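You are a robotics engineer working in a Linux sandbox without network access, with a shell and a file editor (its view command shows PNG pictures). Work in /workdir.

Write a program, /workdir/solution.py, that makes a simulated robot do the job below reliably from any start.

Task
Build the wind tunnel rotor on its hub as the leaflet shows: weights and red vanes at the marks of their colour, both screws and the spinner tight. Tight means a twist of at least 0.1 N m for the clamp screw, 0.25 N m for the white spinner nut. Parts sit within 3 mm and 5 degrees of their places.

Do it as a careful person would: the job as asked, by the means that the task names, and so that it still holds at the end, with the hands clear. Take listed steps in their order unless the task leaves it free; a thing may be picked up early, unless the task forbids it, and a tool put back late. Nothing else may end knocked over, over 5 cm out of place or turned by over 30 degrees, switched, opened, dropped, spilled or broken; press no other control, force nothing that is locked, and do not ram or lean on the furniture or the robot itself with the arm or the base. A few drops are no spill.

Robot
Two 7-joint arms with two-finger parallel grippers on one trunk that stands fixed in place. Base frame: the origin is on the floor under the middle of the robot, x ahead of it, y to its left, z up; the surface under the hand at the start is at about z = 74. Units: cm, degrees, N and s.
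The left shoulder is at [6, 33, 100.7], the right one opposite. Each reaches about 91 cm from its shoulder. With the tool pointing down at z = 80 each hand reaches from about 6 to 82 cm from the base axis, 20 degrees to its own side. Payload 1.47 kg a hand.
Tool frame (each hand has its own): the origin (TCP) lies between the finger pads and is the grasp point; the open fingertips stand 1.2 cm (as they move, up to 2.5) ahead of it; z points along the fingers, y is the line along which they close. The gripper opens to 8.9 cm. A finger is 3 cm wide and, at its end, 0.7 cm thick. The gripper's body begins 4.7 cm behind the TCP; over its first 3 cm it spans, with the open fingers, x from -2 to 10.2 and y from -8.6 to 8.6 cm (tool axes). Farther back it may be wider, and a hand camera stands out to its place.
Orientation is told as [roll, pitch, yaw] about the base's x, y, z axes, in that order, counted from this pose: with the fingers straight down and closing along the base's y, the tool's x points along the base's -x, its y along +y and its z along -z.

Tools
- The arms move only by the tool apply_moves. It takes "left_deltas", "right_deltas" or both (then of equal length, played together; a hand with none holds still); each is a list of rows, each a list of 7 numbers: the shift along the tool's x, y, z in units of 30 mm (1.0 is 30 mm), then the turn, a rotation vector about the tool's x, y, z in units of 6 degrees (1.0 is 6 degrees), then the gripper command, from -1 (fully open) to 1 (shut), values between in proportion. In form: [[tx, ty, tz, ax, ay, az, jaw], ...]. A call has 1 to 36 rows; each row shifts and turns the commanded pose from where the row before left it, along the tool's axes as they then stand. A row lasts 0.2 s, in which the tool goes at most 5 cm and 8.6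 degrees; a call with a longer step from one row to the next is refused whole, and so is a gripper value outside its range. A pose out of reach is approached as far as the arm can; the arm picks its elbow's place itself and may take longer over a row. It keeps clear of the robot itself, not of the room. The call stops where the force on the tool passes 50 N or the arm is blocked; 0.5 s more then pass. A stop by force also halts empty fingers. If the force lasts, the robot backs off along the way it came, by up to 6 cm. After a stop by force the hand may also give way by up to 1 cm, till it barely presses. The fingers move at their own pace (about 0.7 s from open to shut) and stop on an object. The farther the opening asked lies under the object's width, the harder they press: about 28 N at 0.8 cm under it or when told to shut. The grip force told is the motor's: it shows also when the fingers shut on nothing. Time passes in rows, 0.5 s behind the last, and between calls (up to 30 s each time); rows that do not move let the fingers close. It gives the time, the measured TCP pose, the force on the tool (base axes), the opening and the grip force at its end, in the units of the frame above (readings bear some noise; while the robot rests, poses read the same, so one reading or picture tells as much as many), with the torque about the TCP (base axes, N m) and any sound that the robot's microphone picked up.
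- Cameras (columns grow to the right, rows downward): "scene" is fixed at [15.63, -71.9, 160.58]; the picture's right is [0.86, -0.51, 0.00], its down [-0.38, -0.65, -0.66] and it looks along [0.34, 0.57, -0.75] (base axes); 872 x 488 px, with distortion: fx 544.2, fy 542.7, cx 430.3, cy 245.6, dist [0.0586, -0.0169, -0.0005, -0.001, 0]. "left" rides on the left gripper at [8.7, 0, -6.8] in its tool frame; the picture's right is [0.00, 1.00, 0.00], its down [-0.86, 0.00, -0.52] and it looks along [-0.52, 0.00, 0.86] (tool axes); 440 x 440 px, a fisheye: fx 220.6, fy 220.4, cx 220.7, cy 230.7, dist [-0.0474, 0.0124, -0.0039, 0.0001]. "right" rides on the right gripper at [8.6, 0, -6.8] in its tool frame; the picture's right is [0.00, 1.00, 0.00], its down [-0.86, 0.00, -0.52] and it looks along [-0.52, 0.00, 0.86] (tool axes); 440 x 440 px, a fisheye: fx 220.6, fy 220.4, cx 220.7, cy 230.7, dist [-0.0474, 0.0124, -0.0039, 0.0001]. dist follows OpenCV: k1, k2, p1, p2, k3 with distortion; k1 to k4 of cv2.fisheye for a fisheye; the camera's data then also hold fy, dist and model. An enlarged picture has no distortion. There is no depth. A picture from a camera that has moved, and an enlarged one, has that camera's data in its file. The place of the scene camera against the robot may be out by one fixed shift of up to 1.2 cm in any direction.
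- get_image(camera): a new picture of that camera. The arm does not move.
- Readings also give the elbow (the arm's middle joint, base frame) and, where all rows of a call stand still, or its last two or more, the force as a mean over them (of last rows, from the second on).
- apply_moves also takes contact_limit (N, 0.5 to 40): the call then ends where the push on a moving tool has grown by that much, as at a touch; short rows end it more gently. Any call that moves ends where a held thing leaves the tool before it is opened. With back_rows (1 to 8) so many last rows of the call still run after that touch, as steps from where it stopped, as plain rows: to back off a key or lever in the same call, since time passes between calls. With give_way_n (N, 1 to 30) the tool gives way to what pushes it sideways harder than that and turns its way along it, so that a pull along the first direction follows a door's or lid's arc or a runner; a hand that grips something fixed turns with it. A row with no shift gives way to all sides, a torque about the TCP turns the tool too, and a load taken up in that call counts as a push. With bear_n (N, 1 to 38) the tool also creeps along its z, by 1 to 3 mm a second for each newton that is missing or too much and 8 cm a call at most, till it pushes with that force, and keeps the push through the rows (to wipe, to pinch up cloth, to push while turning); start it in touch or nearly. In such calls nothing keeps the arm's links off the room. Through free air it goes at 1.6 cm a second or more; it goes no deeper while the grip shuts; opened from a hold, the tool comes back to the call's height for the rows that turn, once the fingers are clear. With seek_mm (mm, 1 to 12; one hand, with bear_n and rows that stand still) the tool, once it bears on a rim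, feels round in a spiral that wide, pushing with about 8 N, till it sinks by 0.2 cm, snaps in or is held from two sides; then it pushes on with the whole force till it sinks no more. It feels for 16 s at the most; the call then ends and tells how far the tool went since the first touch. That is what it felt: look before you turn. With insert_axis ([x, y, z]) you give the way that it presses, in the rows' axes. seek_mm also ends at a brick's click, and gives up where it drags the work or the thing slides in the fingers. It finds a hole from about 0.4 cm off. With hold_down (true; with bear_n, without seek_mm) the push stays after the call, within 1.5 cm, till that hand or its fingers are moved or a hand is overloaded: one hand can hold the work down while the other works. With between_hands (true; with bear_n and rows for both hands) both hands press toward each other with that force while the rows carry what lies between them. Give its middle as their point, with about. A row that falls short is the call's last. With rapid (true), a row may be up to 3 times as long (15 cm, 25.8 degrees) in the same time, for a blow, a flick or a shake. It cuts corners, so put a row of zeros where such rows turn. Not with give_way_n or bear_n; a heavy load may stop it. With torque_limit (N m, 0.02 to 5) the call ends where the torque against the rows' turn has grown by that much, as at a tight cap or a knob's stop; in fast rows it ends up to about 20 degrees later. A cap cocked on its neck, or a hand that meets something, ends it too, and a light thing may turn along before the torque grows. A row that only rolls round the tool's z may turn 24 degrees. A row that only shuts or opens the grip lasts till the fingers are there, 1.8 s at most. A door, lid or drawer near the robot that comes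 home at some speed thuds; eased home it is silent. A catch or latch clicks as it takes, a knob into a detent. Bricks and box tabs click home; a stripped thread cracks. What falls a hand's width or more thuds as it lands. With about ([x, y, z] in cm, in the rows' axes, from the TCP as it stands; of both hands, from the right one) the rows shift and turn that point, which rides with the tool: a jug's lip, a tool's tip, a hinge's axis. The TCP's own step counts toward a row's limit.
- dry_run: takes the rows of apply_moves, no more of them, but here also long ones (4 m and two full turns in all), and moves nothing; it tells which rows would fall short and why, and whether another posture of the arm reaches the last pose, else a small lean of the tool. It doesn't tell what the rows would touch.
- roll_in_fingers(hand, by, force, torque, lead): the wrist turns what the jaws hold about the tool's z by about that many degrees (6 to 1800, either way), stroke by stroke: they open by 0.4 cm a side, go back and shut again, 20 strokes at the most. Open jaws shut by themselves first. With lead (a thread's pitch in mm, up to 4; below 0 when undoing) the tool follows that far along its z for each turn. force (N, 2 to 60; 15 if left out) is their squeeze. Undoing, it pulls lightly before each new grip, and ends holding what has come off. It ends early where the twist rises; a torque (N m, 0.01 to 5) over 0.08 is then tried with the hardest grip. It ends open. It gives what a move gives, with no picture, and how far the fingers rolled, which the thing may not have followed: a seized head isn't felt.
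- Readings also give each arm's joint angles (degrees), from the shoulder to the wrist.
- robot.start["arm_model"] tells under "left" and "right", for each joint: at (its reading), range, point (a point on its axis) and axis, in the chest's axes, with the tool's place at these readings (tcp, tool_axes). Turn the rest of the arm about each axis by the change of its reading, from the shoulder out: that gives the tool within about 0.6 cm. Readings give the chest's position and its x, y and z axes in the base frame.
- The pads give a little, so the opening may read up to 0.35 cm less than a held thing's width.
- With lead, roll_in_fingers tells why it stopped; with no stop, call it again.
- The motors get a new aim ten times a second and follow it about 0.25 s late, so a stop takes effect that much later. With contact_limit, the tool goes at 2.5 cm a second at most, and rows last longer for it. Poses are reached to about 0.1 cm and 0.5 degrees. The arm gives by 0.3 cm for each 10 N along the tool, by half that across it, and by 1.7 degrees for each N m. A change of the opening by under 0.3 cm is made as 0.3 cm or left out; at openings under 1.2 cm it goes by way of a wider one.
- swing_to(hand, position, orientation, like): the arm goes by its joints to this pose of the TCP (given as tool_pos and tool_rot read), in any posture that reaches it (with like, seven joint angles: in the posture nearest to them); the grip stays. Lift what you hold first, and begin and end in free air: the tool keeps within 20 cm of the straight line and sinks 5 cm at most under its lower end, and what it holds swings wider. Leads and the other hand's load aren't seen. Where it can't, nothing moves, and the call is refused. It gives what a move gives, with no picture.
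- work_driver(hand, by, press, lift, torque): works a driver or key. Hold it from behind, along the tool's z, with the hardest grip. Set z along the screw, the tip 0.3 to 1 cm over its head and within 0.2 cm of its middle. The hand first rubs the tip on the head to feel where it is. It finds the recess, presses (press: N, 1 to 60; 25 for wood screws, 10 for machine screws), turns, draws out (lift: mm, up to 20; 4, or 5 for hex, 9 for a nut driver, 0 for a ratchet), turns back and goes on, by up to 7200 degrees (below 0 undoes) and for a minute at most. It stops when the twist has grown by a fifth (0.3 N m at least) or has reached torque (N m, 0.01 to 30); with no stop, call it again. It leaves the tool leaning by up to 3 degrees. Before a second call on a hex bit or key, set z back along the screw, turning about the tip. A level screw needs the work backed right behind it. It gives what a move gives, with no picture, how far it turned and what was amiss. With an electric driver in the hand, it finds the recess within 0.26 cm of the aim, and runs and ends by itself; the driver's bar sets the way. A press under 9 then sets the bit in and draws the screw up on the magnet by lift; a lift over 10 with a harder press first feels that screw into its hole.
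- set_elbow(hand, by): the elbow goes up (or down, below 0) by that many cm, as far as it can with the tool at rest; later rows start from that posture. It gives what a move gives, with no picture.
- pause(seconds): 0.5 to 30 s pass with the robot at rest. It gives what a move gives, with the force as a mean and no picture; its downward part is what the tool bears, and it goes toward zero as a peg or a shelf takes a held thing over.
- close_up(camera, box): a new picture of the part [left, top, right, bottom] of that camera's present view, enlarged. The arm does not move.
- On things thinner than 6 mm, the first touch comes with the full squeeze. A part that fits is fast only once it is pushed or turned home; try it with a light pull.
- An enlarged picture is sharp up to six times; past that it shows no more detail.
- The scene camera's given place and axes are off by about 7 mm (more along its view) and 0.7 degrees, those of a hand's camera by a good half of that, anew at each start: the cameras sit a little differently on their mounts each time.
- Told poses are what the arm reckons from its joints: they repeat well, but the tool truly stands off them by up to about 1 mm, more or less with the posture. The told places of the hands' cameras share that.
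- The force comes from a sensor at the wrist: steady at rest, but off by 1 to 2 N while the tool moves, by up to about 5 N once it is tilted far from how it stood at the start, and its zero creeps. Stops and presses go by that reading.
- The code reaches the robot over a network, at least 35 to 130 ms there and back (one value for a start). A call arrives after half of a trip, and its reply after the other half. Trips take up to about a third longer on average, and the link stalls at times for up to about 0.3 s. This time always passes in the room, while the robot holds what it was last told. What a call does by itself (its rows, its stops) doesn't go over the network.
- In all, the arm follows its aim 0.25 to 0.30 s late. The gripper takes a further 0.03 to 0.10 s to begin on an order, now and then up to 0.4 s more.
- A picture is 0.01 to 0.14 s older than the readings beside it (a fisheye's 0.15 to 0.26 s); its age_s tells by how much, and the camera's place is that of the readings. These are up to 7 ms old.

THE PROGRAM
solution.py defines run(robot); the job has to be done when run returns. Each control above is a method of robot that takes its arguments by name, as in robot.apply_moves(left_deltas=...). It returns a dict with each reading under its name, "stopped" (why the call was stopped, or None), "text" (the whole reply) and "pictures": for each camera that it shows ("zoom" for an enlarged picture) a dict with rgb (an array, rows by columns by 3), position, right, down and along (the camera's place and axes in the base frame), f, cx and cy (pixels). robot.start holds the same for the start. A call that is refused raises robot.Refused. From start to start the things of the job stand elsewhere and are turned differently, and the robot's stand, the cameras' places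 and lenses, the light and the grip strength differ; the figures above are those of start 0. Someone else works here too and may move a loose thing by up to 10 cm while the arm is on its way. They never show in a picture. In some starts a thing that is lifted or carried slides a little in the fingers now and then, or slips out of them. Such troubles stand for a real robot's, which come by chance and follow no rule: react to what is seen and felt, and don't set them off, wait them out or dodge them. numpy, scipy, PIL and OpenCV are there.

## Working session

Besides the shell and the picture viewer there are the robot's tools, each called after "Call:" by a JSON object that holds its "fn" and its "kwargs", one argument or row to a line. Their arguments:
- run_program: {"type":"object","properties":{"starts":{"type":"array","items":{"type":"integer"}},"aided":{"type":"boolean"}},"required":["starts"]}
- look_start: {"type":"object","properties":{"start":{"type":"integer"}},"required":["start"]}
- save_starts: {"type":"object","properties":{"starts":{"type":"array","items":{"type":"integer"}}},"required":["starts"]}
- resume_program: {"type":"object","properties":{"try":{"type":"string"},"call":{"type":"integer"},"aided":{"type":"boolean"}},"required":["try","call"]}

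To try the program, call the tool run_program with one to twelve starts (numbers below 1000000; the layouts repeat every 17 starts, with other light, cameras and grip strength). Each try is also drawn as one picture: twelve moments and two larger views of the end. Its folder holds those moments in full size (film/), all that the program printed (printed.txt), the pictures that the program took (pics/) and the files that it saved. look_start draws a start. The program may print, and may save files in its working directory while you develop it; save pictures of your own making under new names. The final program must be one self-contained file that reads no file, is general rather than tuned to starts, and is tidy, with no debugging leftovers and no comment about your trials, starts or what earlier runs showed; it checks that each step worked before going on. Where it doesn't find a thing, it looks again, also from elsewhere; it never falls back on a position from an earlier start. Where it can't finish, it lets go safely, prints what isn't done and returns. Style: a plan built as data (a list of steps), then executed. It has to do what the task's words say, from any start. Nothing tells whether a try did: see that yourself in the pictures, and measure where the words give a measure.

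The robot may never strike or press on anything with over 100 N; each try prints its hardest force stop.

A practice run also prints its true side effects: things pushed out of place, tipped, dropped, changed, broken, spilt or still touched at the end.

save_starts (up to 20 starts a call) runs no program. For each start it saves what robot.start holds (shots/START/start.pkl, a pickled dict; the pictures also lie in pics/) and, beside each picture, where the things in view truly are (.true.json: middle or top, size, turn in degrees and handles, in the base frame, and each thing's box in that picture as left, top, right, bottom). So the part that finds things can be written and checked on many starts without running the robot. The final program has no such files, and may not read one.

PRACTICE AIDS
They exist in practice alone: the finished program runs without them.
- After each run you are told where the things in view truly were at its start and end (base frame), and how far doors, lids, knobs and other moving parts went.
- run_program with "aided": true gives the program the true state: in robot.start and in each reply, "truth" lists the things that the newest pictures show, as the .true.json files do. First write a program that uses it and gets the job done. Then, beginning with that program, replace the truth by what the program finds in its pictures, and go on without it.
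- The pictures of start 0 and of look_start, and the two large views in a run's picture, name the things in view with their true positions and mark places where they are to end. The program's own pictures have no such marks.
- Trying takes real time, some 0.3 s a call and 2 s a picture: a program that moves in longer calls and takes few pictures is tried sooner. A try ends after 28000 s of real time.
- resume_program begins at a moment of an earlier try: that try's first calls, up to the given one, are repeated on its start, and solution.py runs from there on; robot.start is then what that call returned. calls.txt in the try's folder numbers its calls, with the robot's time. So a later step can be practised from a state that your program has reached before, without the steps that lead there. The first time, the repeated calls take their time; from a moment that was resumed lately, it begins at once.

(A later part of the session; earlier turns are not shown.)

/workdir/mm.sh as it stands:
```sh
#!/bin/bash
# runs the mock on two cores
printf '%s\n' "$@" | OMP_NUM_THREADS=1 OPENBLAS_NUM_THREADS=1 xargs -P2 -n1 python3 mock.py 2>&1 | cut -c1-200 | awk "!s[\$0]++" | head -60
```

```bash
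cd /workdir && cat src/40_find.py
```

```text
# ---------------------------------------------------------- finding things

class Survey:
    """Views of one area, laid over each other as seen from above."""

    CELL = 0.25

    def __init__(self, views, low, high, known=(), floor=BENCH):
        self.views, self.low, self.floor = views, np.array(low, float), floor
        self.size = tuple(int(n) for n in (np.array(high) - low) / self.CELL)
        self.weights = []
        for view in views:
            pixels = np.stack(np.meshgrid(*(np.arange(n) for n in view.size)), -1)
            steep = np.maximum(-view.rays(pixels)[..., 2], 0) ** 8
            self.weights.append(steep.astype(np.float32))
        self.cover(known)
        self.bare = self.bench = np.ones(self.size[::-1], np.uint8)

    def find_bench(self):
        """Marks where the bench is, and where it is bare."""
        other, seen = self.plan("not bench", BENCH)
        bare = cv2.morphologyEx(np.uint8((other < 0.3) * seen), cv2.MORPH_OPEN, np.ones((5, 5)))
        count, labels, stats, _ = cv2.connectedComponentsWithStats(bare)
        if count < 2:
            raise Lost("the bench is not to be seen")
        self.bare = np.uint8(labels == 1 + np.argmax(stats[1:, cv2.CC_STAT_AREA]))
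        top = cv2.fillConvexPoly(0 * bare, cv2.convexHull(cv2.findNonZero(self.bare)), 1)
        self.bench = cv2.erode(top, np.ones((7, 7)))
        return self

    def rule_out(self, place, radius):
        """Notes that the bench is not free round this place."""
        cv2.circle(self.bench, self.cells(place).tolist(), int(radius / self.CELL), 0, -1)

    def cover(self, things):
        """Leaves out what the fingers and these things hide; of wooden things, only their holes."""
        pieces = [piece for thing in things if thing.kind not in (TRAY_KIND, RACK_KIND) for piece in thing.pieces]
        for thing in (t for t in things if t.kind in LEDGES):
            pieces += placed(thing.where @ shift(z=LEDGES[thing.kind] + 0.1), SPOTS[thing.kind])
        pieces = [piece for piece in pieces if piece[:, 2].max() > self.floor + 0.05]
        for view, weight in zip(self.views, self.weights):
            weight[cv2.dilate(silhouette(view, pieces + view.fingers), np.ones((5, 5), np.uint8)) > 0] = 0

    def plan(self, colour, z):
        """How much each cell at this height has the colour, and whether it was seen."""
        total, weights = 0.0, 1e-9
        cells = np.array([[self.CELL, 0, self.low[0]], [0, self.CELL, self.low[1]], [0, 0, z], [0, 0, 1]])
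        for view, weight in zip(self.views, self.weights):
            lens = np.array([[view.f[0], 0, view.centre[0]], [0, view.f[1], view.centre[1]], [0, 0, 1]])
            weight = weight * (1 - 0.99 * channel(view, "glare")) if colour == "yellow" else weight
            both = cv2.warpPerspective(cv2.merge([channel(view, colour) * weight, weight]),
                                       lens @ inv(view.pose)[:3] @ cells, self.size,
                                       flags=cv2.INTER_LINEAR | cv2.WARP_INVERSE_MAP)
            total, weights = total + both[..., 0], weights + both[..., 1]
        return total / weights, (weights > 1e-3).astype(np.float32)

    def point(self, column, row, z=BENCH):
        return np.array([*(self.low + self.CELL * np.array([column, row])), z])

    def cells(self, points):
        return np.round((np.asarray(points)[..., :2] - self.low) / self.CELL).astype(np.int32)

    def peaks(self, plan, z, apart):
        """The high values of a plan and their places, the highest first."""
        plan = plan.copy()
        while True:
            row, column = np.unravel_index(plan.argmax(), plan.shape)
            yield float(plan[row, column]), self.point(column, row, z)
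            cv2.circle(plan, (int(column), int(row)), int(apart / self.CELL), 0, -1)

    def stencil(self, pieces, radius):
        n = int(radius / self.CELL)
        mask = np.zeros((2 * n + 1, 2 * n + 1), np.uint8)
        for piece in pieces:
            corners = piece[:, :2] / self.CELL + n
            cv2.fillConvexPoly(mask, np.round(corners[hull_of(corners)] * 16).astype(np.int32), 1, shift=4)
        return mask

    def matches(self, kind, rest, most, least=0.2):
        """The places where a thing that lies this way may be: (score, pose), the best first."""
        mark = kind.marked(rest)
        middle = middle_of(mark)
        reach = np.linalg.norm((np.vstack(mark) - middle)[:, :2], axis=1).max()
        colour, seen = self.plan(kind.colour, middle[2])
        around = colour = colour + 0.3 * (1 - seen)
        if kind.colour == "metal" and self.floor == BENCH:
            # Shadows look like metal too, but have no bare bench round them.
            around = np.maximum(colour, 1.5 * self.plan("clutter", middle[2])[0] + 1 - seen)
        rim = cv2.getStructuringElement(cv2.MORPH_ELLIPSE, (2 * int(2.5 + reach / 4) + 1,) * 2)
        circular = kind is CLAMP or kind.round and tilt_of(rest) < 1
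        yaws = np.arange(0, 360, 360 if circular else min(30, round(45 / reach)))
        best, best_yaw = np.zeros_like(colour), np.zeros_like(colour)
        for yaw in yaws:
            inside = self.stencil(placed(turn(z=yaw) @ pose(-middle), mark), reach + 2.5)
            band = cv2.dilate(inside, rim) - inside
            score = cv2.filter2D(colour, -1, inside / inside.sum()) - cv2.filter2D(around, -1, band / band.sum())
            best_yaw[score > best] = yaw
            best = np.maximum(best, score)
        peaks = itertools.islice(self.peaks(best * self.bench, middle[2], 1.2 + 0.3 * reach), most)
        return [(score, pose(place) @ turn(z=best_yaw.T[tuple(self.cells(place))]) @ pose(-middle) @ rest)
                for score, place in peaks if score > least]


def spot_hub(survey):
    """The best match for the hub's coloured marks: (score up to 1, pose)."""
    top = BENCH + HUB_HEIGHT
    red, vivid, white = (survey.plan(colour, top)[0] for colour in ("red", "vivid", "white"))
    face = survey.stencil([HUB_BODY], 9).astype(np.float32)
    best = (0.0, None)
    for yaw in range(-90, 90, 5):
        score = cv2.filter2D(white, -1, face / face.sum())
        for plan, (shape, _) in zip((vivid, red), HUB_MARKS):
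            marks = survey.stencil(placed(turn(z=yaw), shape), 9)
            score *= np.maximum(cv2.filter2D(plan, -1, (1.2 * marks - 0.2 * face) / marks.sum()), 0)
        score, place = next(survey.peaks(score, top, 1))
        if score > best[0]:
            best = (score, pose(place) @ turn(z=yaw))
    return best


def best_views(views, point, most=3):
    """The views that show this point best."""
    def merit(view):
        off = np.abs(view.project(point) / view.size - 0.5).max()
        return unit(view.eye - point)[2] - 2 * max(off - 0.3, 0)
    return sorted((v for v in views if v.shows(v.project(point), 5)), key=merit, reverse=True)[:most]


def presence(views, colour, pieces):
    """How much of this colour the views show where these pieces are."""
    shares = [cv2.mean(channel(view, colour), silhouette(view, pieces))[0]
              for view in best_views(views, middle_of(pieces))]
    return float(np.mean(shares)) if shares else 0.0


def grain(views, thing, known):
    """How much fine pattern, such as a thread's, there is on a thing in the view that shows least of it."""
    grains = []
    for view in best_views(views, thing.middle):
        scale, light = view.scale(thing.middle), np.log(tints(view)[3] + 0.1)
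        inside = cv2.erode(silhouette(view, thing.pieces), np.ones((int(0.25 * scale),) * 2)) > 0
        if inside.any() and exposure([view], thing, known) > 0.7:
            fine, coarse = (cv2.GaussianBlur(light, (0, 0), blur * scale) for blur in (0.012, 0.05))
            grains.append(np.median(np.abs(fine - coarse)[inside]))
    return min(grains, default=0.0)


def exposure(views, thing, known):
    """The share of a thing that the known ones do not hide in these views."""
    points = put(thing.where, thing.kind.skin[:, :3])
    return float(np.mean([~np.any([other.hides(points, view.eye) for other in known], 0) for view in views] or 0))


def weigh(views, kind, guess, freedom, search, known):
    """The thing that fits these views best near the guess, with a quality from 0 to 1."""
    mark = kind.marked(guess)
    clear = [view for view in best_views(views, middle_of(mark), 4)
             if kind is not BRASS_WEIGHT or presence([view], "glare", mark) < 0.5]
    views = best_views(clear or views, middle_of(mark))
    where, share = fit(views, kind.features, guess, freedom, 0.35, search, known)
    return Thing(kind, where, share * min(1.0, 2 * presence(views, kind.colour, kind.marked(where))))


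def is_new(thing, known):
    return all(norm(thing.middle - other.middle) > 0.5 + 0.5 * min(thing.kind.radius, other.kind.radius)
               for other in known if other.kind.radius < 2 * thing.kind.radius)


def is_at_rest(thing, known):
    """Whether a thing lies on something, and is not a round part that is sunk into it."""
    def room(things):
        return clearance(things, thing.kind.skin, [thing.where])
    return room(known) < 0.7 and not (thing.kind.round and room([t for t in known if t.kind in LEDGES]) < -0.5)


def in_holders(survey, kind, known, seats=()):
    """What may be parts of this kind at their places in the tray or the rack, or in these seats."""
    holder, slots = SLOTS.get(kind, (None, []))
    places = [*seats, *(thing.where @ slot for thing in known if thing.kind is holder for slot in slots)]
    freedom = PLAY_IN_SLOT.get(kind, (0.1, 0.1, 0, 0, 0, 0 if kind.round else 2))
    return [weigh(survey.views, kind, where, freedom, 0, known) for where in places
            if is_new(Thing(kind, where), known) and presence(survey.views, kind.colour, kind.marked(where)) > 0.2]


def lying_near(views, kind, guess, known, propped):
    """The thing that lies near the guess, flat or propped up by something."""
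    freedom, search = ((1, 1, 2, 15, 15, 15), 2.0) if propped else ((1, 1, 0, 0, 0, 10), 2.5 if kind is LEAFLET else 0.6)
    thing = weigh(views, kind, guess, freedom, search, known)
    in_sight = min(1.0, 0.3 + 1.4 * exposure(best_views(views, thing.middle), thing, known))
    thing.quality = (thing.quality * in_sight - 0.08 * propped) * is_at_rest(thing, known)
    return thing


def lying_about(survey, kind, known, propped=False):
    """What may be things of this kind lying on the survey's floor."""
    matches = [match for rest in kind.rests for match in survey.matches(kind, kind.settled(rest, survey.floor), 3)]
    things = []
    for (score, where), spin in itertools.product(matches, SPINS.get(kind, (0,))):
        centre = pose(middle_of(kind.marked(where)))
        where = centre @ turn(z=spin) @ inv(centre) @ where
        faces_away = kind is LEAFLET and where[:2, 0] @ unit(where[:2, 3]) < 0.4
        if score > 0.55 * max(s for s, _ in matches) and not faces_away and is_new(Thing(kind, where), known):
            things.append(lying_near(survey.views, kind, where, known, propped))
            things[-1].quality *= min(1.0, 0.3 + 1.3 * score)
    return things


def rolled_over(views, vane, known):
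    """The other ways in which a vane may lie along the same line."""
    return [lying_near(views, vane.kind, vane.where @ BLADE_AXIS @ turn(x=roll) @ inv(BLADE_AXIS), known, True)
            for roll in range(0, 360, 30)]


def on_ledges(views, kind, known):
    """What may be parts of this kind that have fallen onto the tray, the rack, the hub or the disc."""
    things = []
    for bearer in (t for t in known if t.kind in LEDGES and kind in GRIPS):
        seeing = [view for view in views if silhouette(view, bearer.pieces, 0.1).any()]
        middle, half = bearer.middle[:2], bearer.kind.radius + 2 * kind.radius
        if len(seeing) > 1:
            survey = Survey(seeing, middle - half, middle + half, known, bearer.where[2, 3] + LEDGES[bearer.kind])
            things += lying_about(survey, kind, known) + lying_about(survey, kind, known, propped=True)
    return things


def spot(survey, kind, count, known):
    """Up to count things of this kind that are not among the known ones."""
    found, maybe = [], in_holders(survey, kind, known)

    def accept(least, sure_from=0.45):
        before = len(found)
        for thing in sorted(maybe, key=lambda t: -t.quality):
            if len(found) < count and thing.quality > least and is_new(thing, known + found):
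                thing.sure = thing.quality > sure_from and tilt_of(thing.where) < 1 and kind is not CLAMP
                found.append(thing)
                survey.cover([thing])
        return len(found) > before

    accept(0.4)
    while len(found) < count:
        maybe += lying_about(survey, kind, known + found)
        if not accept(0.12 if kind is LEAFLET else 0.25):
            maybe += on_ledges(survey.views, kind, known + found)
            accept(0.3, sure_from=1)
            break
    return found


def identify(views, kind, place, known, seats):
    """The likeliest thing of this kind in close views of a place, or None."""
    half = kind.radius + 6
    survey = Survey(views, place[:2] - half, place[:2] + half, [t for t in known if t.kind is not HUB])
    best = Thing(kind, None, 0.0)
    for search in (lambda: in_holders(survey, kind, known, seats) + lying_about(survey, kind, known),
                   lambda: lying_about(survey, kind, known, propped=True) + on_ledges(views, kind, known),
                   lambda: rolled_over(views, best, known) if kind in VANES and best.quality else []):
        for thing in search() if best.quality < 0.75 else ():
            if kind.colour == "metal":      # any shadow looks a little like it
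                thing.quality *= ramp(thing.quality, 0.2, 0.65)
            if kind is CLAMP_SCREW and thing.quality > best.quality:
                thing.quality *= ramp(grain(views, thing, known), 0.015, 0.035)
            best = max(best, thing, key=lambda t: t.quality)
    return best if best.quality else None


def in_fingers(own, other, kind, guess, hide, askew=0.0):
    """Where a held thing is, by the views of the hand that holds it and of the other: (pose, share found).

    It may have slid along the pads and turned between them, and may meet them so many degrees askew.
    """
    views, pads, axes, best = [own, other], own.tool @ shift(z=1.5), own.tool[:3, :3], (guess, 0.0)
    freedom = (1, 0.1, 1, askew, 5 if kind is CLAMP_SCREW else 15, 4 if kind is CLAMP else askew)
    for angle, search in ((0, 0), (0, 0.8), *itertools.product((0, -12, 12, -26, 26, -45, 45), [1.8])):
        for searched in (views, [other]) if search else (views,):
            where, _ = fit(searched, kind.features, pads @ turn(y=angle) @ inv(pads) @ guess, freedom, 0.35, search, hide, axes)
            where, _ = fit(views, kind.features, where, freedom, 0.3, 0, hide, axes)
            share = np.mean([fit([view], kind.features, where, np.zeros(6), 0.1, 0, hide)[1] for view in views])
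            best = max(best, (where, share - 0.02 * search - abs(angle) / 500), key=lambda found: found[1])
        if search and best[1] > (0.8 if kind.colour == "metal" else 0.65):
            break
    return best
```

```bash
cd /workdir && cat src/50_cell.py
```

```text
# ----------------------------------------------------------- the workplace

AREA = ((15, -105), (105, 85))      # the corners of all that the arms can see
LOWEST_WAY = BENCH + 9              # the tool crosses the bench no lower than this
BEYOND_DOUBT = 0.55                 # the quality of a find that ends a search

Way = namedtuple("Way", "spare path")


def slant(azimuth, elevation):
    return ray(azimuth, math.cos(math.radians(elevation))) + math.sin(math.radians(elevation)) * EZ


class Workplace:
    """The two arms, what they know of the bench, and their ways across it."""

    def __init__(self, robot):
        self.arms = [Arm(robot, "left"), Arm(robot, "right")]
        self.things = []
        self.survey = None
        self.hub, self.blue_holes = None, []
        self.rounds = 0

    def other(self, arm):
        return self.arms[arm is self.arms[0]]

    def loose(self, kind):
        return [t for t in self.things if t.kind is kind and not t.fitted]

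    def obstacles(self, *but):
        """All that stands on the bench or is fitted, but for the things named."""
        return [t for t in self.things if t not in but and all(t is not arm.load for arm in self.arms)]

    def elbow_room(self, arm, goals, most=1.0):
        """How far the arm's forearm keeps from all things at these poses; below 0 if one is out of reach."""
        postures = []
        for goal in goals:
            postures.append(arm.posture(goal))
            if postures[-1] is None:
                return -1.0
        return clearance(self.obstacles(), FOREARM.skin, map(arm.chain.forearm, postures), most)

    # Travel.

    def forearm_spare(self, arm, path):
        """By how much the forearm keeps clear on this path; below 0 if it comes too near or falls short."""
        things, postures = self.obstacles() + self.other(arm).bulk, list(arm.chain.track(arm.joints, [arm.aim, *path]))
        poses = [arm.chain.forearm(q) for q in postures]
        short = max(gap(arm.chain.forward(q)[0], where)[0] for q, where in zip(postures[1:], path))
        room = clearance(things, FOREARM.skin, poses) - clearance(things, FOREARM.skin, poses[:1], 0.8)
        return min(room, -short / (1 + short)) + 0.3

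    def ways(self, arm, goal):
        """Ways to a pose, the lowest first, each with the room that the hand has to spare on it."""
        points, things = arm.skin, self.obstacles() + self.other(arm).bulk
        at_ends = 0.8 * clearance(things, points, [arm.aim, goal], 2.5) - 0.05
        far, angle = gap(arm.aim, goal)
        step = 1.6 if arm.load else 3.0

        def spare(path, need=min(at_ends, 0.1)):
            return clearance(things, points, path, need, need - 2) - need

        def drawn_back(where):
            """Back along the fingers, or else away from the hub, till there is nothing overhead."""
            backs = [where @ shift(z=-back) for back in (0, 3, 6, 9, 12)]
            if arm.load:
                away = heading(put(where @ inv(arm.grip.tool), arm.load.kind.middle) - self.hub[:3, 3])
                backs += [moved(where, ray(away + aside, back)) for back in (2, 4, 7, 10) for aside in (0, -45, 45)]
            return next((b for b in backs if spare(through([where, b, moved(b, 11 * EZ)], 1.0)) >= 0), where)

        def raised(where, height):
            where = at_height(where, max(height, where[2, 3]))
            for _ in range(8 if where[2, 3] == height else 0):
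                if norm(put(where, (0, 0, -25)) - arm.chain.shoulder) < 60 or arm.chain.solve(where) is not None:
                    break
                where = moved(where, ray(arm.bearing(where[:3, 3]), -2))
            return where

        def has_room(where):
            way = min(norm((where - end)[:2, 3]) + gap(where, end)[1] / 6 for end in (out, back))
            return spare([where], min(2.0, at_ends + 0.2 * way)) >= 0

        def lowered(across):
            """The same crossing, high only where it has to be."""
            levels = [next((z for z in np.arange(LOWEST_WAY, where[2, 3]) if has_room(at_height(where, z))), where[2, 3])
                      for where in across]
            levels = ndimage.maximum_filter([out[2, 3], *levels[1:-1], back[2, 3]], 3)
            levels = np.minimum(np.maximum.accumulate(levels), np.maximum.accumulate(levels[::-1])[::-1])
            rows = np.arange(len(levels))
            return [at_height(where, max(levels - 1.4 * abs(rows - row))) for row, where in enumerate(across)]

        direct = arm.glide(arm.aim, goal, step)
        yield Way(spare([arm.aim, *direct], at_ends if far < 9 and angle < 20 else 2.0), direct)
        out, back = drawn_back(arm.aim), drawn_back(goal)
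        for height in (LOWEST_WAY, 86, 89, 92, 96, 100, 105, 110, 116, 122):
            across = [raised(out, height), *arm.glide(raised(out, height), raised(back, height), step)]
            room = spare(across, 2.0)
            low = lowered(across) if arm.load and room >= 0 else []
            for middle in ([low] if low and all(map(has_room, low)) else []) + [across]:
                rise, sink = through([arm.aim, out, middle[0]], step), through([middle[-1], back, goal], step)
                yield Way(min(room, spare(rise + sink)), rise + middle + middle[-1:] + sink)

    def best_way(self, arm, goal):
        """The first way to a pose that is clear, or else the one that comes nearest to it."""
        best = Way(-np.inf, [])
        for spare, path in self.ways(arm, goal):
            if spare > best.spare:
                best = max(best, Way(min(spare, self.forearm_spare(arm, path)), path), key=lambda way: way.spare)
            if best.spare >= 0:
                break
        return best

    def cross(self, arm, way, within):
        trace("no clear way", way.spare) if way.spare < 0 else None
        if way.spare < -1:
            raise Trouble(f"there is no clear way for the {arm.name} arm")
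        arm.go(way.path, within)

    def travel(self, arm, goal, within=0.3):
        """Goes to a pose, with the other arm out of the way unless it holds something."""
        if not self.other(arm).load:
            self.park(self.other(arm))
        way = self.best_way(arm, goal)
        if way.spare < -0.3 or not arm.load and arm.has_strayed():
            self.park(arm)
            way = self.best_way(arm, goal)
        self.cross(arm, way, within)

    def park(self, arm):
        if gap(arm.aim, arm.home)[0] > 2:
            self.cross(arm, self.best_way(arm, arm.home), 1.0)
            if not arm.load or arm.has_strayed():
                arm.swing(arm.home)

    def unfold(self):
        """Takes both arms up and apart."""
        for arm in self.arms:
            arm.follow(line(arm.aim, moved(arm.aim, max(arm.home[2, 3] - arm.aim[2, 3], 0) * EZ)))
            arm.follow(line(arm.aim, pose(arm.home[:3, 3], arm.aim[:3, :3])))
            arm.swing(arm.home)

    # Looking.

    def vantage(self, arm, target, toward, distance, screens):
        """A clear pose from which the arm's camera sees the target past the screens, or None."""
        other = self.other(arm)
        points, things = arm.skin, self.obstacles() + (other.bulk if other.load else [])
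        clear = (where for where in arm.viewpoints(target, toward, distance)[:900]
                 if not any(thing.hides(target[None], put(where, arm.camera[:3, 3])) for thing in screens)
                 and clearance(things, points, [where], 2.5, 2.5) >= 2.5 and self.elbow_room(arm, [where], 3) >= 3)
        return next((where for where in itertools.islice(clear, 12)
                     if not other.load or self.best_way(arm, where).spare >= 0), None)

    def look(self, arm, target, toward, distance, border, screens=()):
        """Goes and takes a picture; the list is empty if there is no place to take it from."""
        arm.opening = arm.opening if arm.load else FULL_OPENING
        where = self.vantage(arm, np.asarray(target, float), toward, distance, screens)
        if where is None:
            return []
        self.travel(arm, where, 0.5)
        arm.follow([arm.aim])
        return [arm.close_up(target, border)]

    def look_round(self, place, distance, border):
        """Pictures of a place from above and from two sides, by the nearer arm."""
        arm = min(self.arms, key=lambda a: norm(place - a.chain.shoulder) + 100 * bool(a.load))
        views = []
        for aside, elevation in ((-90, 58), (0, 90), (90, 58), (180, 50), (0, 58)):
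            toward = slant(arm.bearing(place) + aside, elevation)
            for view in self.look(arm, place, toward, distance, border, self.obstacles()) if len(views) < 3 else ():
                views += [view] if all(norm(view.eye - other.eye) > 0.2 * distance for other in views) else []
        return views

    def scan(self, xs, ys, distance, border):
        """Pictures from above a grid of places, each taken by the arm on its side."""
        views = {arm: [] for arm in self.arms}
        for column, y in enumerate(ys):
            arm = self.arms[int(y < 0)]
            for x in xs[::1 if column % 2 else -1]:
                views[arm] += self.look(arm, (x, y, BENCH), EZ, distance, border)
        return views

    def calibrate(self, arm, guess):
        """Finds the hub's pose for this arm, and with it how the arm's camera sits."""
        centre, bearing = guess[:3, 3], arm.bearing(guess[:3, 3])
        views = []
        for azimuth, elevation in ((-110, 38), (-60, 68), (0, 45), (60, 68), (110, 38)):
            views += self.look(arm, centre, slant(bearing + azimuth, elevation), 26, 9.5)
        where, _ = fit(views, HUB_MARKS, guess, (2, 2, 0.05, 0, 0, 5), 0.4, 2.0, arm=arm)
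        where[2, 3] = guess[2, 3]
        where, share = fit(views, HUB_MARKS, where, (1, 1, 0.05, 0, 0, 2), 0.2, 0,
                           [Thing(HUB, moved(where, -0.3 * EZ))], arm=arm)
        trace("calibrated", arm.name, where[:3, 3], round(yaw_of(where), 1), round(share, 2), arm.fix[:3, 3], len(views))
        if share < 0.6:
            raise Trouble("the hub's marks are not clear")
        arm.hub = where
        return views

    def find_hub(self, overviews, others):
        score, guess = max((spot_hub(overview) for overview in overviews), key=lambda found: found[0])
        trace("hub", round(score, 2))
        if score < 0.003:
            raise Lost("the hub is not to be seen")
        self.things = [Thing(HUB, guess), *others]
        for arm in self.arms[::-1]:
            views = self.calibrate(arm, guess)
        blue = [presence(views, "blue", placed(arm.hub, [circle(1.2) + p])) for p in HUB_RINGS]
        self.blue_holes = list(np.argsort(blue)[2:])
        self.hub = self.things[0].where = arm.hub
        self.things[0].fitted = True

    def stand_at(self, place):
        """Looks for the driver's stand under this place."""
        arm = self.arms[int(place[1] < 0)]
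        views = [view for side in (-90, 90)
                 for view in self.look(arm, place, slant(arm.bearing(place) + side, 75), 36, 13)]
        tried = []
        for _, top in Survey(views, place[:2] - 20, place[:2] + 20).matches(DRIVER, shift(z=BENCH) @ IN_STAND, 1):
            for spin in range(0, 180, 30):
                guess = top @ turn(z=spin) @ inv(IN_STAND)
                tried.append(Thing(STAND_KIND, *fit(views, STAND_KIND.features, guess, (1, 1, 0, 0, 0, 15), 0.8, 1.2)))
        stand = max(tried, key=lambda t: t.quality, default=None)
        note(views, STAND_KIND, stand.where) if stand else None
        trace("stand", place, stand and stand.quality)
        return stand if stand and stand.quality > 0.35 else None

    def find_driver(self, overview):
        """The driver's stand and the driver in it."""
        height = BENCH + 16
        orange = cv2.GaussianBlur(overview.plan("orange", height)[0], (0, 0), 8)
        places = (place for _, place in itertools.islice(overview.peaks(orange, height, 15), 3))
        stand = next(filter(None, map(self.stand_at, places)), None)
        return [stand, Thing(DRIVER, stand.where @ IN_STAND)] if stand else []

    def take_stock(self):
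        """Looks over the whole bench, each time from other places, and finds all that is not fitted."""
        self.rounds += 1
        offset = 6.0 * (self.rounds % 3 - 1)
        near, far = (self.scan([x + offset], np.arange(40, -66, -26.0)[::way], 56, 42) for x, way in ((56, -1), (80, 1)))
        wide = {arm: near[arm] + far[arm] for arm in self.arms}
        known = [t for t in self.things if t.fitted]
        for arm in self.arms if not known else ():
            arm.balance[:] = white_balance(near[arm])
        overview = Survey(sum(wide.values(), []), *AREA).find_bench()
        tools = self.loose(STAND_KIND) + self.loose(DRIVER) if known and self.loose(DRIVER) else []
        if not known:
            tall = self.find_driver(overview) + spot(overview, LEAFLET, 1, [])
            self.find_hub([Survey(views, *AREA) for views in near.values()], tall)
            for arm in self.arms:
                for view in wide[arm]:
                    view.correct(arm.fix)
            overview = Survey(overview.views, *AREA).find_bench()
        known = [t for t in self.things if t.fitted] + (tools or self.find_driver(overview))
        known += spot(overview, LEAFLET, 1, [])
        ys = known[0].middle[1] + offset + np.arange(57, -58, -19.0)
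        views = sum(self.scan(np.array([38, 57, 76]) - offset / 2, ys, 42, 20).values(), [])
        self.survey = Survey(views, *AREA, known).find_bench()
        for kind, count in STOCK:
            missing = count - sum(t.kind is kind for t in known)
            found = spot(self.survey, kind, missing, known) if missing else []
            unseen = [Thing(kind, t.where) for t in self.loose(kind) if is_new(t, known + found)]
            known += (found + unseen)[:missing]
        self.things = known
        trace("stock", " ".join(f"{t.kind.name[:5]}:{t.quality:.2f}" for t in known if not t.fitted))

    def examine(self, kind, place, seats=()):
        """Looks closely at a place, and once more at a find that lies off its middle. Returns the find, if any."""
        for _ in range(2):
            views = self.look_round(place, 15 + 1.7 * kind.radius, kind.radius + 2.5)
            best = identify(views, kind, place, self.obstacles(), seats) if len(views) > 1 else None
            trace("examined", kind.name, place, *((best.middle - place, tilt_of(best.where), best.quality) if best else ()))
            note(views, kind, best.where) if best else None
            if not best or best.quality < 0.15 or norm(best.middle - place) < 2.2:
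                break
            place = best.middle
        return Thing(kind, best.where, best.quality, True) if best and best.quality > 0.35 else None

    def pick_out(self, kind, survey, best=None):
        """Examines the likeliest places in a survey till a find is beyond doubt. Returns the best find, if any."""
        for maybe in spot(survey, kind, 3, self.obstacles()):
            if not best or best.quality < BEYOND_DOUBT:
                best = max(best, self.examine(kind, maybe.middle), key=lambda t: t.quality if t else 0)
        return best

    def reckon_falls(self):
        """Takes what was lost in mid-air to have fallen straight down."""
        for thing in (t for t in self.obstacles() if not t.sure and not t.fitted):
            while clearance(self.obstacles(thing), thing.kind.skin, [thing.where]) > 0.3:
                thing.where = moved(thing.where, -0.3 * EZ)

    def make_sure(self, thing, *seats):
        """Finds a thing again: at its place, in a seat right under it or near by. Forgets it if it is not there."""
        self.things.remove(thing)
        kind, place = thing.kind, thing.middle
        above = [place - put(seat, kind.middle) for seat in seats]
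        found = self.examine(kind, place, [s for s, d in zip(seats, above) if norm(d[:2]) < 2 and d[2] > -0.3])
        views = self.look_round(place, 36, 18) if not found or found.quality < BEYOND_DOUBT else []
        if views:
            found = self.pick_out(kind, Survey(views, place[:2] - 22, place[:2] + 22, self.obstacles()), found)
        self.things += [found] if found else []
        return found
```

```bash
cd /workdir && ./mm.sh 2 5:1 0:100 4:200 8 12 2>&1 | tail -30
```

```text
5:1 ok 51s calls 398 rows 4533 swings 16 aside 2 forearm 4.5 high [ 7. 13.]
2 ok 53s calls 389 rows 4480 swings 15 aside 1 forearm 5.0 high [ 7. 12.]
0:100 ok 45s calls 388 rows 4360 swings 16 aside 1 forearm 5.0 high [ 6. 11.]
4:200 ok 55s calls 419 rows 4668 swings 17 aside 2 forearm 5.0 high [ 6. 12.]
8 ok 54s calls 408 rows 4678 swings 14 aside 2 forearm 2.9 high [ 6. 14.]
12 ok 50s calls 391 rows 4451 swings 12 aside 2 forearm 3.0 high [ 6. 11.]
```

```bash
cd /workdir && cat src/55_routes.py src/60_handling.py
```

```text
# ------------------------------------------------------------------ routes

HOVER = 7.5         # from how far back a hand looks at what it is about to take
RELEASE = 0.6       # how far the fingers open to let go
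MIDDLE = (44, 0)    # a spot that both arms reach with ease

# A stance is an arm with its grip on a thing that is at the pose where. A route is a list of
# legs, each a pair of stances of one arm; between two legs the thing is handed over.
Stance = namedtuple("Stance", "cost arm grip where")


class Planner(Workplace):
    """Works out by which arms and grips a thing gets to its place."""

    def __init__(self, robot):
        super().__init__(robot)
        self.failures = Counter()       # how often each (arm, grip) has failed in the present step

    def stance(self, arm, thing, where, grip, limit=np.inf):
        """The best of the like ways to hold a thing at this pose, if one costs less than the limit."""
        things, best, taking = self.obstacles(thing), None, where is thing.where
        points = hand(round(grip.width + (grip.play if taking else min(grip.play, RELEASE)), 1)).skin
        at_work = thing.kind is DRIVER and gap(where, self.hub)[0] < 8
        likes, headroom = (ROUND, 3.5) if at_work else (thing.kind.alike, HOVER)
        bearing = arm.bearing(put(where, thing.kind.middle))

        def awkwardness(same):
            tool = same @ grip.tool
            return (grip.cost + 1.5 * self.failures[arm, grip] + tilt_of(tool, -EZ) / 40
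                    + abs(wrap(heading(tool[:3, 1]) - bearing - 90)) / 250)
        for same in sorted((where @ like for like in likes), key=awkwardness):
            tool, cost = same @ grip.tool, awkwardness(same)
            if cost >= limit or tilt_of(tool, -EZ) > 95 or not arm.chain.may_reach(tool):
                continue
            way_in = [tool @ shift(z=-d) for d in (0.15, 1.5, 3, 5, HOVER)]
            if clearance(things, points, way_in, 0.2, 0.15, BENCH - 0.05) < 0.15:
                continue
            eye, tips = put(tool, arm.camera[:3, 3] - HOVER * EZ), put(tool, [(0, 0, 1.5)])
            cost += 1.5 * any(t.hides(tips, eye)[0] for t in things)
            cost += 3 * (0.8 - clearance(things, points, [tool @ shift(z=-d) for d in (0, 3)], 0.8, floor=0))
            poses = [tool] + [moved(tool, headroom * up) for up in (-tool[:3, 2], EZ)]
            room = self.elbow_room(arm, poses, 5) if cost < limit else -1
            if room > 0.5:
                q = arm.posture(tool)
                cost += (max(abs(q[6]) - 130, 0) / 30 + max(abs(q[3] - 90) - 60, 0) / 20
                         + (5 - room) * (0.3 if abs(q[5]) > 20 else 1.0))
                if cost < limit:
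                    best, limit = Stance(cost, arm, grip, same), cost
        return best

    def stances(self, thing, where, grips):
        """All the ways to hold a thing at this pose, the best first."""
        found = (self.stance(arm, thing, where, grip) for arm in self.arms for grip in grips)
        return sorted(filter(None, found), key=lambda s: s.cost)

    def is_handy(self, thing, *more):
        """Whether there is an easy way to take this thing up, even with more things about."""
        self.things += more
        fitted = [t for t in self.obstacles(thing) if t.fitted or t in more]
        handy = clearance(fitted, thing.kind.skin, [moved(thing.where, d * EZ) for d in range(3, 12)]) > 0.5 and any(
            self.stance(arm, thing, thing.where, grip, 3.5)
            for grip in sum(GRIPS[thing.kind], []) if grip.cost <= 1 for arm in self.arms)
        self.things = [t for t in self.things if t not in more]
        return handy

    def neighbours(self, thing, within):
        """The loose parts within this distance of a thing, the nearest first."""
        near = {t: clearance([t], thing.kind.skin, [thing.where], within, floor=0)
                for t in self.obstacles(thing) if SPARE_GRIPS.get(t.kind) and not t.fitted}
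        return [t for t in sorted(near, key=near.get) if near[t] < within]

    def route(self, thing, seat):
        """The best way to get a thing from where it lies to its seat, or None."""
        fitting, others = GRIPS[thing.kind]
        best, limit = None, np.inf
        for grip, arm in itertools.product(sorted(fitting, key=lambda g: g.cost), self.arms):
            start = self.stance(arm, thing, thing.where, grip, limit - grip.cost)
            end = start and self.stance(arm, thing, seat, grip, limit - start.cost)
            if end:
                best, limit = [(start, end)], start.cost + end.cost
        return best or self.relay(thing, self.stances(thing, thing.where, others), seat, fitting)

    def relay(self, thing, starts, seat, grips):
        """A route from one of these stances on which the thing changes hands once or twice, or None."""
        pairs = itertools.product(starts, self.stances(thing, seat, grips) if starts else [])
        for start, end in sorted(pairs, key=lambda p: p[0].cost + p[1].cost + 5 * (p[0].arm is p[1].arm)):
            helper = self.other(start.arm)
            if end.arm is helper:
                meeting = self.meeting(thing, start.arm, start.grip, end.grip)
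                if meeting:
                    return [(start, meeting[0]), (meeting[1], end)]
                continue
            for grip in sorted(GRIPS[thing.kind][1], key=lambda g: g.cost + 1.5 * self.failures[helper, g]):
                back = pairings(thing.kind, start.grip, grip) and self.meeting(thing, helper, grip, end.grip)
                forth = back and self.meeting(thing, start.arm, start.grip, grip)
                if forth:
                    return [(start, forth[0]), (forth[1], back[0]), (back[1], end)]
        return None

    def meeting(self, thing, giver, held, wanted):
        """The stances of both arms in which one can take a thing from the other, or None."""
        taker, things = self.other(giver), self.obstacles(thing)

        def is_clear(stance):
            tools = [stance.where @ stance.grip.tool @ shift(z=-d) for d in (0, HOVER)]
            points = hand(round(stance.grip.width + stance.grip.play, 1)).skin
            return clearance(things, points, tools, 2.5, 2.5) >= 2.5 and self.elbow_room(stance.arm, tools, 3) >= 3
        for like in pairings(thing.kind, held, wanted):
            a, b = held.tool[:3, 2], (like @ wanted.tool)[:3, 2]
            up, left = -unit(a + b), unit(b - a) * giver.side
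            level = pose(r=np.array([np.cross(left, up), left, up])) @ pose(-put(held.tool, (0, 0, 2)))
            for height, place, lean, yaw in itertools.product(
                    (9, 14, 22), self.free_places(thing, MIDDLE, 4.0, 3), (0, 20), (0, -25, 25)):
                where = pose(place + height * EZ) @ turn(z=yaw) @ turn(y=-lean) @ level
                both = Stance(0, giver, held, where), Stance(0, taker, wanted, where @ like)
                if clearance(things, thing.kind.skin, [where], 2.5) >= 2.5 and all(map(is_clear, both)):
                    return both
        return None

    def free_places(self, thing, near, room, most, apart=8.0):
        """Places on the bare bench with so much room round them, those near this point first."""
        survey = self.survey
        bare = cv2.morphologyEx(survey.bare, cv2.MORPH_CLOSE, np.ones((45, 45))) & survey.bench
        for other in self.obstacles(thing):
            cv2.fillConvexPoly(bare, cv2.convexHull(survey.cells(other.corners)), 0)
        rows, columns = np.nonzero(cv2.distanceTransform(bare, cv2.DIST_L2, 5)[::4, ::4] * survey.CELL > room)
        spots, places = np.c_[survey.low + 4 * survey.CELL * np.c_[columns, rows], np.full(len(rows), BENCH)], []
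        while len(spots) and len(places) < most:
            places.append(spots[np.linalg.norm(spots[:, :2] - near, axis=1).argmin()])
            spots = spots[np.linalg.norm(spots - places[-1], axis=1) > apart]
        return places

    def resting_poses(self, thing, near):
        """For one free place after the other, clear of where the blades will be: how a thing could rest there."""
        kind, hub = thing.kind, self.hub[:3, 3]
        rest = max(kind.rests, key=lambda r: r[2, :3] @ thing.where[2, :3])
        if kind.round and tilt_of(thing.where) > 45:
            rest = kind.rests[-1]
        turned = [turn(z=yaw) @ rest for yaw in range(0, 360, 360 if tilt_of(rest) < 1 else 45)]
        return [[moved(r, (place - put(r, kind.middle)) * (1, 1, 0)) for r in turned]
                for place in self.free_places(thing, near, kind.radius + 2.5, 30, 6.0)
                if norm((place - hub)[:2]) > SWEEP + kind.radius + 2]

    def lay_downs(self, thing, arm, grip, near):
        """The stances in which an arm with this grip can set a thing down."""
        for poses in self.resting_poses(thing, near):
            found = (self.stance(arm, thing, where, grip) for where in poses)
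            yield from sorted(filter(None, found), key=lambda s: s.cost)[:2]

    def routes_aside(self, thing):
        """Routes to free places on the bench: by one hand, or else by both."""
        for start in self.stances(thing, thing.where, sum(GRIPS[thing.kind], SPARE_GRIPS[thing.kind]))[:4]:
            for end in itertools.islice(self.lay_downs(thing, start.arm, start.grip, MIDDLE), 24):
                yield [(start, end)]
        yield from filter(None, (self.route(thing, poses[0]) for poses in self.resting_poses(thing, MIDDLE)[:4]))

    def detour(self, thing, seat=None):
        """A route to a handy place on the bench, one with a route to the seat if that is given, or None."""
        for route in self.routes_aside(thing):
            was, thing.where = thing.where, route[-1][1].where
            onward = self.is_handy(thing, Thing(ROTOR, self.hub)) and (seat is None or self.route(thing, seat))
            thing.where = was
            if onward:
                return route
        return None


@functools.lru_cache(maxsize=None)
def pairings(kind, held, wanted):
    """The like turns of a thing at which a second hand has room beside the one that holds it."""
    taking = hand(round(wanted.width + wanted.play, 1)).skin
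    giving = [Thing(hand(round(held.width + extra, 1)), held.tool) for extra in (0, RELEASE)]
    likes = [like for like in (ROUND[::6] if kind.round else kind.alike) if clearance(
        giving, taking, [like @ wanted.tool @ shift(z=-d) for d in (0, 3, HOVER)], floor=-np.inf) > 0.1]
    return sorted(likes, key=lambda like: round(abs((like @ wanted.tool)[:3, 1] @ held.tool[:3, 1]), 1))


# ---------------------------------------------------------------- handling

# depth: from how far above its seat a part may meet something. entered: within what height of
# its seat it is surely in its last guide.
Fitting = namedtuple("Fitting", "depth entered")
FITTINGS = {BLUE_WEIGHT: Fitting(1.6, 1.25), BRASS_WEIGHT: Fitting(1.6, 1.25), DOWEL: Fitting(1.6, 1.5),
            RED_VANE: Fitting(1.8, 1.4), BLACK_VANE: Fitting(1.8, 1.4), CLAMP: Fitting(6.5, 1.0),
            CLAMP_SCREW: Fitting(0.5, 0.25), YELLOW: Fitting(4.4, 2.4), GREEN: Fitting(2.6, 0.7),
            NUT: Fitting(0.4, 0.2), DRIVER: Fitting(6.5, 5.0)}
PECKS = [ray(first + 60 * k, radius) for first, radius in ((0, 0.16), (30, 0.3)) for k in range(6)]


class Handler(Planner):
    """Takes things up, carries them and puts them in or down."""

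    def sight(self, arm, thing, within=0.7):
        """Where the arm's camera shows a thing to lie, or None if it is not at its place."""
        view = arm.close_up(thing.corners, 1.5)
        where, share = fit([view], thing.kind.features, thing.where, (0.5, 0.5, 0, 0, 0, 4), 0.25, 0.7,
                           self.obstacles(thing))
        far, angle = gap(where, thing.where)
        trace("sight", thing.kind.name, (where - thing.where)[:2, 3], angle, share)
        note([view], thing.kind, where)
        return where if share > 0.35 and far < within and angle < 8 else None

    def reach_for(self, arm, thing, grip):
        """From where it hovers, brings the open fingers round a thing; for a very low one, onto the bench."""
        goal = thing.where @ grip.tool
        if self.forearm_spare(arm, line(arm.aim, goal)) < -0.4:
            raise Trouble(f"the {arm.name} forearm has no room on the way to the {thing.kind.name}")
        beyond = 0.4 if put(goal, (0, 0, tip_of(grip.width)))[2] < BENCH + 0.12 else 0.0
        short = arm.feel(goal @ shift(z=beyond), step=0.5, via=goal @ shift(z=1.5 - HOVER)) - beyond
        trace("reach", short, (inv(goal) @ arm.pose)[:3, 3])
        if short > 0.35:
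            thing.sure = False
            raise Trouble(f"the fingers met something on their way to the {thing.kind.name}")

    def close_on(self, arm, thing, grip):
        before = arm.pose
        arm.open(0)
        trace("width", arm.width, grip.width)
        under, over = (0.6 * grip.width, grip.play - 0.3) if grip.loose else (0.45, 0.35)
        if not max(0.15, grip.width - under) < arm.width < grip.width + over:
            thing.sure = False
            raise Trouble(f"the fingers closed to {arm.width:.1f} cm, which is not the {thing.kind.name}'s width")
        off = (inv(thing.where @ grip.tool) @ before)[:3, 3]
        arm.load, arm.grip = thing, replace(grip, tool=grip.tool @ shift(off[0], 0, off[2]))

    def take(self, thing, stance):
        """Grips a thing and lifts it clear."""
        _, arm, grip, thing.where = stance
        arm.opening = grip.width + grip.play
        for _ in range(2):
            self.travel(arm, thing.where @ grip.tool @ shift(z=-HOVER))
            where = self.sight(arm, thing)
            if where is None:
                thing.sure = False
                raise Lost(f"the {thing.kind.name} is not where it was")
            thing.where = where
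            self.reach_for(arm, thing, grip)
            where = self.sight(arm, thing)
            if where is not None and gap(where, thing.where)[0] < 0.35:
                break
        self.close_on(arm, thing, grip)
        self.lift(arm)

    def lift(self, arm):
        """Draws the load straight up till it is free of whatever it stands in, as far as there is headroom."""
        thing, things = arm.load, self.obstacles()
        heights = np.arange(1.0, 10.0)
        free = [clearance(things, thing.kind.skin, [moved(thing.where, d * EZ)]) >= 0.5 for d in heights]
        rise = next((d for d, here, above in zip(heights, free, free[1:]) if here and above), 8) + 0.5
        roofs = [Thing(Kind("roof", [piece]), np.eye(4)) for other in things for piece in other.pieces
                 if piece[:, 2].min() > thing.corners[:, 2].max()]
        for over, points in ((things, hand(round(arm.width, 1)).skin), (roofs, arm.skin)):
            least = clearance(over, points, [arm.aim], 0.2, floor=0) - 0.1
            rise = next((d - 0.4 for d in np.arange(0.5, rise, 0.5)
                         if clearance(over, points, [moved(arm.aim, d * EZ)], floor=0) < least), rise)
        if arm.feel(moved(arm.aim, rise * EZ), 25, 0.5) > 0.7:
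            self.let_go(arm)
            raise Trouble(f"the {thing.kind.name} does not come free")

    def let_go(self, arm):
        """Opens the fingers a little and draws the hand back."""
        if arm.load and arm.load is not self.other(arm).load:
            arm.load.sure = False
        arm.load = None
        if arm.width > arm.opening + 0.12:
            arm.open(arm.width + RELEASE)
        arm.follow(line(arm.aim, arm.aim @ shift(z=-HOVER), 1.5))
        arm.aim = arm.pose

    def hand_over(self, giving, taking):
        giver, taker = giving.arm, taking.arm
        thing, features = giver.load, giver.load.kind.features
        self.travel(giver, giving.where @ giver.grip.tool)
        taker.opening = taking.grip.width + taking.grip.play
        where = taking.where
        for _ in range(3):
            hover = where @ taking.grip.tool @ shift(z=-HOVER)
            self.travel(taker, hover)
            views = [arm.close_up(put(where, thing.kind.corners), 1.2) for arm in (taker, giver)]
            fingers = [Thing(Kind("fingers", finger_pieces(giver.width)), giver.pose)]
            where, share = in_fingers(views[1], views[0], thing.kind, where, fingers, askew=2)
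            where, _ = fit(views[:1], features, where, (0.1, 0.1, 0, 0, 0, 0), 0.15, 0, fingers, taker.pose[:3, :3])
            trace("handover", (inv(taking.where) @ where)[:3, 3], rotv(inv(taking.where) @ where), share)
            note(views, thing.kind, where)
            if share < 0.3:
                raise Trouble(f"the {thing.kind.name} is not to be made out in the {giver.name} hand")
            if gap(hover, where @ taking.grip.tool @ shift(z=-HOVER))[0] < 1.5:
                break
        giver.grip, thing.where = replace(giver.grip, tool=inv(where) @ giver.pose), where
        self.reach_for(taker, thing, taking.grip)
        self.close_on(taker, thing, taking.grip)
        self.let_go(giver)

    def carry(self, thing, route):
        """Takes a thing up unless it is held, and hands it on as the route says. Returns the last stance."""
        self.failures.update((start.arm, start.grip) for start, _ in route)
        trace("route", thing.kind.name, thing.middle, [(s.arm.name, s.grip.width, round(s.cost + e.cost, 1)) for s, e in route])
        if route[0][0].arm.load is not thing:
            self.take(thing, route[0][0])
        for (_, giving), (taking, _) in zip(route, route[1:]):
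            self.hand_over(giving, taking)
        return route[-1][1]

    def view_of_load(self, arm):
        """The other hand's view of the load. The arm turns the load toward that hand till it can take one."""
        helper, thing, radius = self.other(arm), arm.load, arm.load.kind.radius

        def flank(tool):
            """The side of the fingers that faces the helper, away from the hand's own camera."""
            return math.copysign(1, tool[1, 1] * helper.side) * tool[:3, 1] - 0.6 * tool[:3, 0]
        for share in (0.2, 0.6, 1.0, None):
            target = np.r_[thing.middle[:2], min(thing.middle[2], put(arm.aim, (0, 0, tip_of(arm.width)))[2] - 1.4)]
            for view in self.look(helper, target, slant(heading(flank(arm.aim)), 25), max(22, 14 + 1.5 * radius),
                                  radius + 2, self.obstacles() + arm.bulk[:1]):
                self.park(helper)
                return view
            if share is None:
                raise Trouble(f"the {helper.name} camera gets no view of the {thing.kind.name}")
            nearer = pose(target + share * np.r_[MIDDLE - target[:2], 0])
            turned = max((nearer @ turn(z=angle) @ pose(-target) @ arm.aim for angle in range(-90, 91, 15)),
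                         key=lambda tool: (arm.posture(tool) is not None, flank(tool)[1] * helper.side))
            raised = [moved(turned, rise * EZ) for rise in range(0, 26, 2)]
            self.travel(arm, max(raised, key=lambda where: clearance(self.obstacles(), arm.skin, [where], 3)))

    def check_load(self, arm, thorough=False):
        """Sees how the load sits in the fingers. If it has shifted, the other hand's camera looks too."""
        thing, features, things = arm.load, arm.load.kind.features, self.obstacles()
        view = arm.close_up(thing.corners, 1.2)
        guess, spin = view.tool @ inv(arm.grip.tool), 2 if thing.kind is CLAMP else 0
        where, share = fit([view], features, guess, (0.08, 0.05, 0.1, 0, 0, spin), 0.2, 0.5, things, view.tool[:3, :3])
        trace("load", (inv(view.tool) @ where - inv(arm.grip.tool))[:3, 3], gap(where, guess)[1], share)
        if thorough or share < 0.45 or gap(where, guess)[0] > 0.18:
            other, view = self.view_of_load(arm), arm.close_up(thing.corners, 1.5)
            guess, things = view.tool @ inv(arm.grip.tool), things + arm.bulk[:1]
            where, share = in_fingers(view, other, thing.kind, guess, things)
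            where, _ = fit([view], features, where, (0.1, 0.05, 0, 0, 0, 0), 0.15, 0, things, view.tool[:3, :3])
            trace("load2", (inv(view.tool) @ where - inv(arm.grip.tool))[:3, 3], gap(where, guess)[1], share, 1)
            note([other], thing.kind, where)
            if share < 0.3:
                raise Trouble(f"the {thing.kind.name} is not to be made out in the {arm.name} hand")
        note([view], thing.kind, where)
        arm.grip = replace(arm.grip, tool=inv(where) @ view.tool)

    def hover(self, arm, where, thorough=False):
        """Brings the load to a pose, allowing for how it sits in the fingers."""
        self.travel(arm, where @ arm.grip.tool)
        self.check_load(arm, thorough)
        if gap(arm.aim, where @ arm.grip.tool)[0] > 0.6:
            self.travel(arm, where @ arm.grip.tool)

    def lower(self, arm, goal):
        """Lowers the load from where it hovers. Tells whether it went in."""
        entered = FITTINGS[arm.load.kind].entered
        left = arm.sink(goal[2, 3], gently=arm.load.kind is CLAMP_SCREW)
        trace("insert", arm.load.kind.name, left, arm.read("force"), (arm.pose - goal)[:2, 3])
        if 0.25 < left < entered:
            left = arm.push(goal[2, 3] + 0.1, 20) - goal[2, 3]
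            trace("pushed", left)
        return left < max(0.25, entered - 0.5)

    def grope(self, arm, goal):
        """Brings the load to one place after the other where its hole may be."""
        yield
        if arm.load.kind in (DOWEL, CLAMP_SCREW):
            above = (FITTINGS[arm.load.kind].depth + 0.4) * EZ
            for offset in PECKS:
                arm.move(moved(goal, above + offset), 0.5, 0.08)
                yield
        else:
            for _ in range(2):
                arm.seek(0.35)
                yield

    def insert(self, arm, seat):
        """Puts the load into its seat, and keeps hold of it."""
        kind, depth = arm.load.kind, FITTINGS[arm.load.kind].depth
        for attempt in range(3):
            self.hover(arm, moved(seat, (depth + 2) * EZ), attempt > 0)
            goal = seat @ arm.grip.tool
            arm.move(moved(goal, (depth + 0.4) * EZ), within=0.06)
            if any(self.lower(arm, goal) for _ in self.grope(arm, goal)):
                return
            self.lift(arm)
        raise Trouble(f"the {kind.name} does not go into its place")

    def set_down(self, arm, where):
        goal = where @ arm.grip.tool
        self.travel(arm, moved(goal, 4 * EZ))
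        if arm.feel(moved(goal, -1.5 * EZ)) > 3.2:
            self.survey.rule_out(arm.load.middle, arm.load.kind.radius + 3)
            raise Trouble(f"the place for the {arm.load.kind.name} is not free")
        self.let_go(arm)

    def put_aside(self, thing, seat=None):
        """Moves a thing to a handy place on the bench. Tells whether there was a way to do so."""
        thing = thing if thing.sure else self.make_sure(thing)
        route = thing and self.detour(thing, seat)
        if route:
            end = self.carry(thing, route)
            self.set_down(end.arm, end.where)
        return bool(route)

    def put_away(self, arm):
        """Frees a hand: the driver goes back into its stand, anything else onto the bench."""
        thing = arm.load
        self.lift(arm)
        if thing.kind is DRIVER:
            seat, start = self.loose(STAND_KIND)[0].where @ IN_STAND, Stance(0, arm, arm.grip, thing.where)
            end = self.stance(arm, thing, seat, arm.grip)
            route = [(start, end)] if end else self.relay(thing, [start], seat, sum(GRIPS[DRIVER], []))
            if route:
                arm = self.carry(thing, route).arm
                self.insert(arm, seat)
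                self.let_go(arm)
                thing.where, thing.sure = seat, True
                return
        end = next(self.lay_downs(thing, arm, arm.grip, thing.middle[:2]), None)
        place = self.free_places(thing, (45, 15 * arm.side), thing.kind.radius + 3, 1)[0]
        self.set_down(arm, end.where if end else thing.kind.settled(moved(thing.where, place - thing.middle)))

    def free_hands(self):
        """Gets both hands empty and clear of everything."""
        self.reckon_falls()
        for arm in sorted(self.arms, key=lambda a: bool(a.load)):
            if arm.load:
                self.put_away(arm)
            elif clearance(self.obstacles() + self.other(arm).bulk, arm.skin, [arm.aim], 1.5) < 1.5:
                self.let_go(arm)

    def give_up_load(self, arm):
        """The last resort: sets the load down by feel, right where it is."""
        if arm.load:
            arm.sink(BENCH)
            self.let_go(arm)
```

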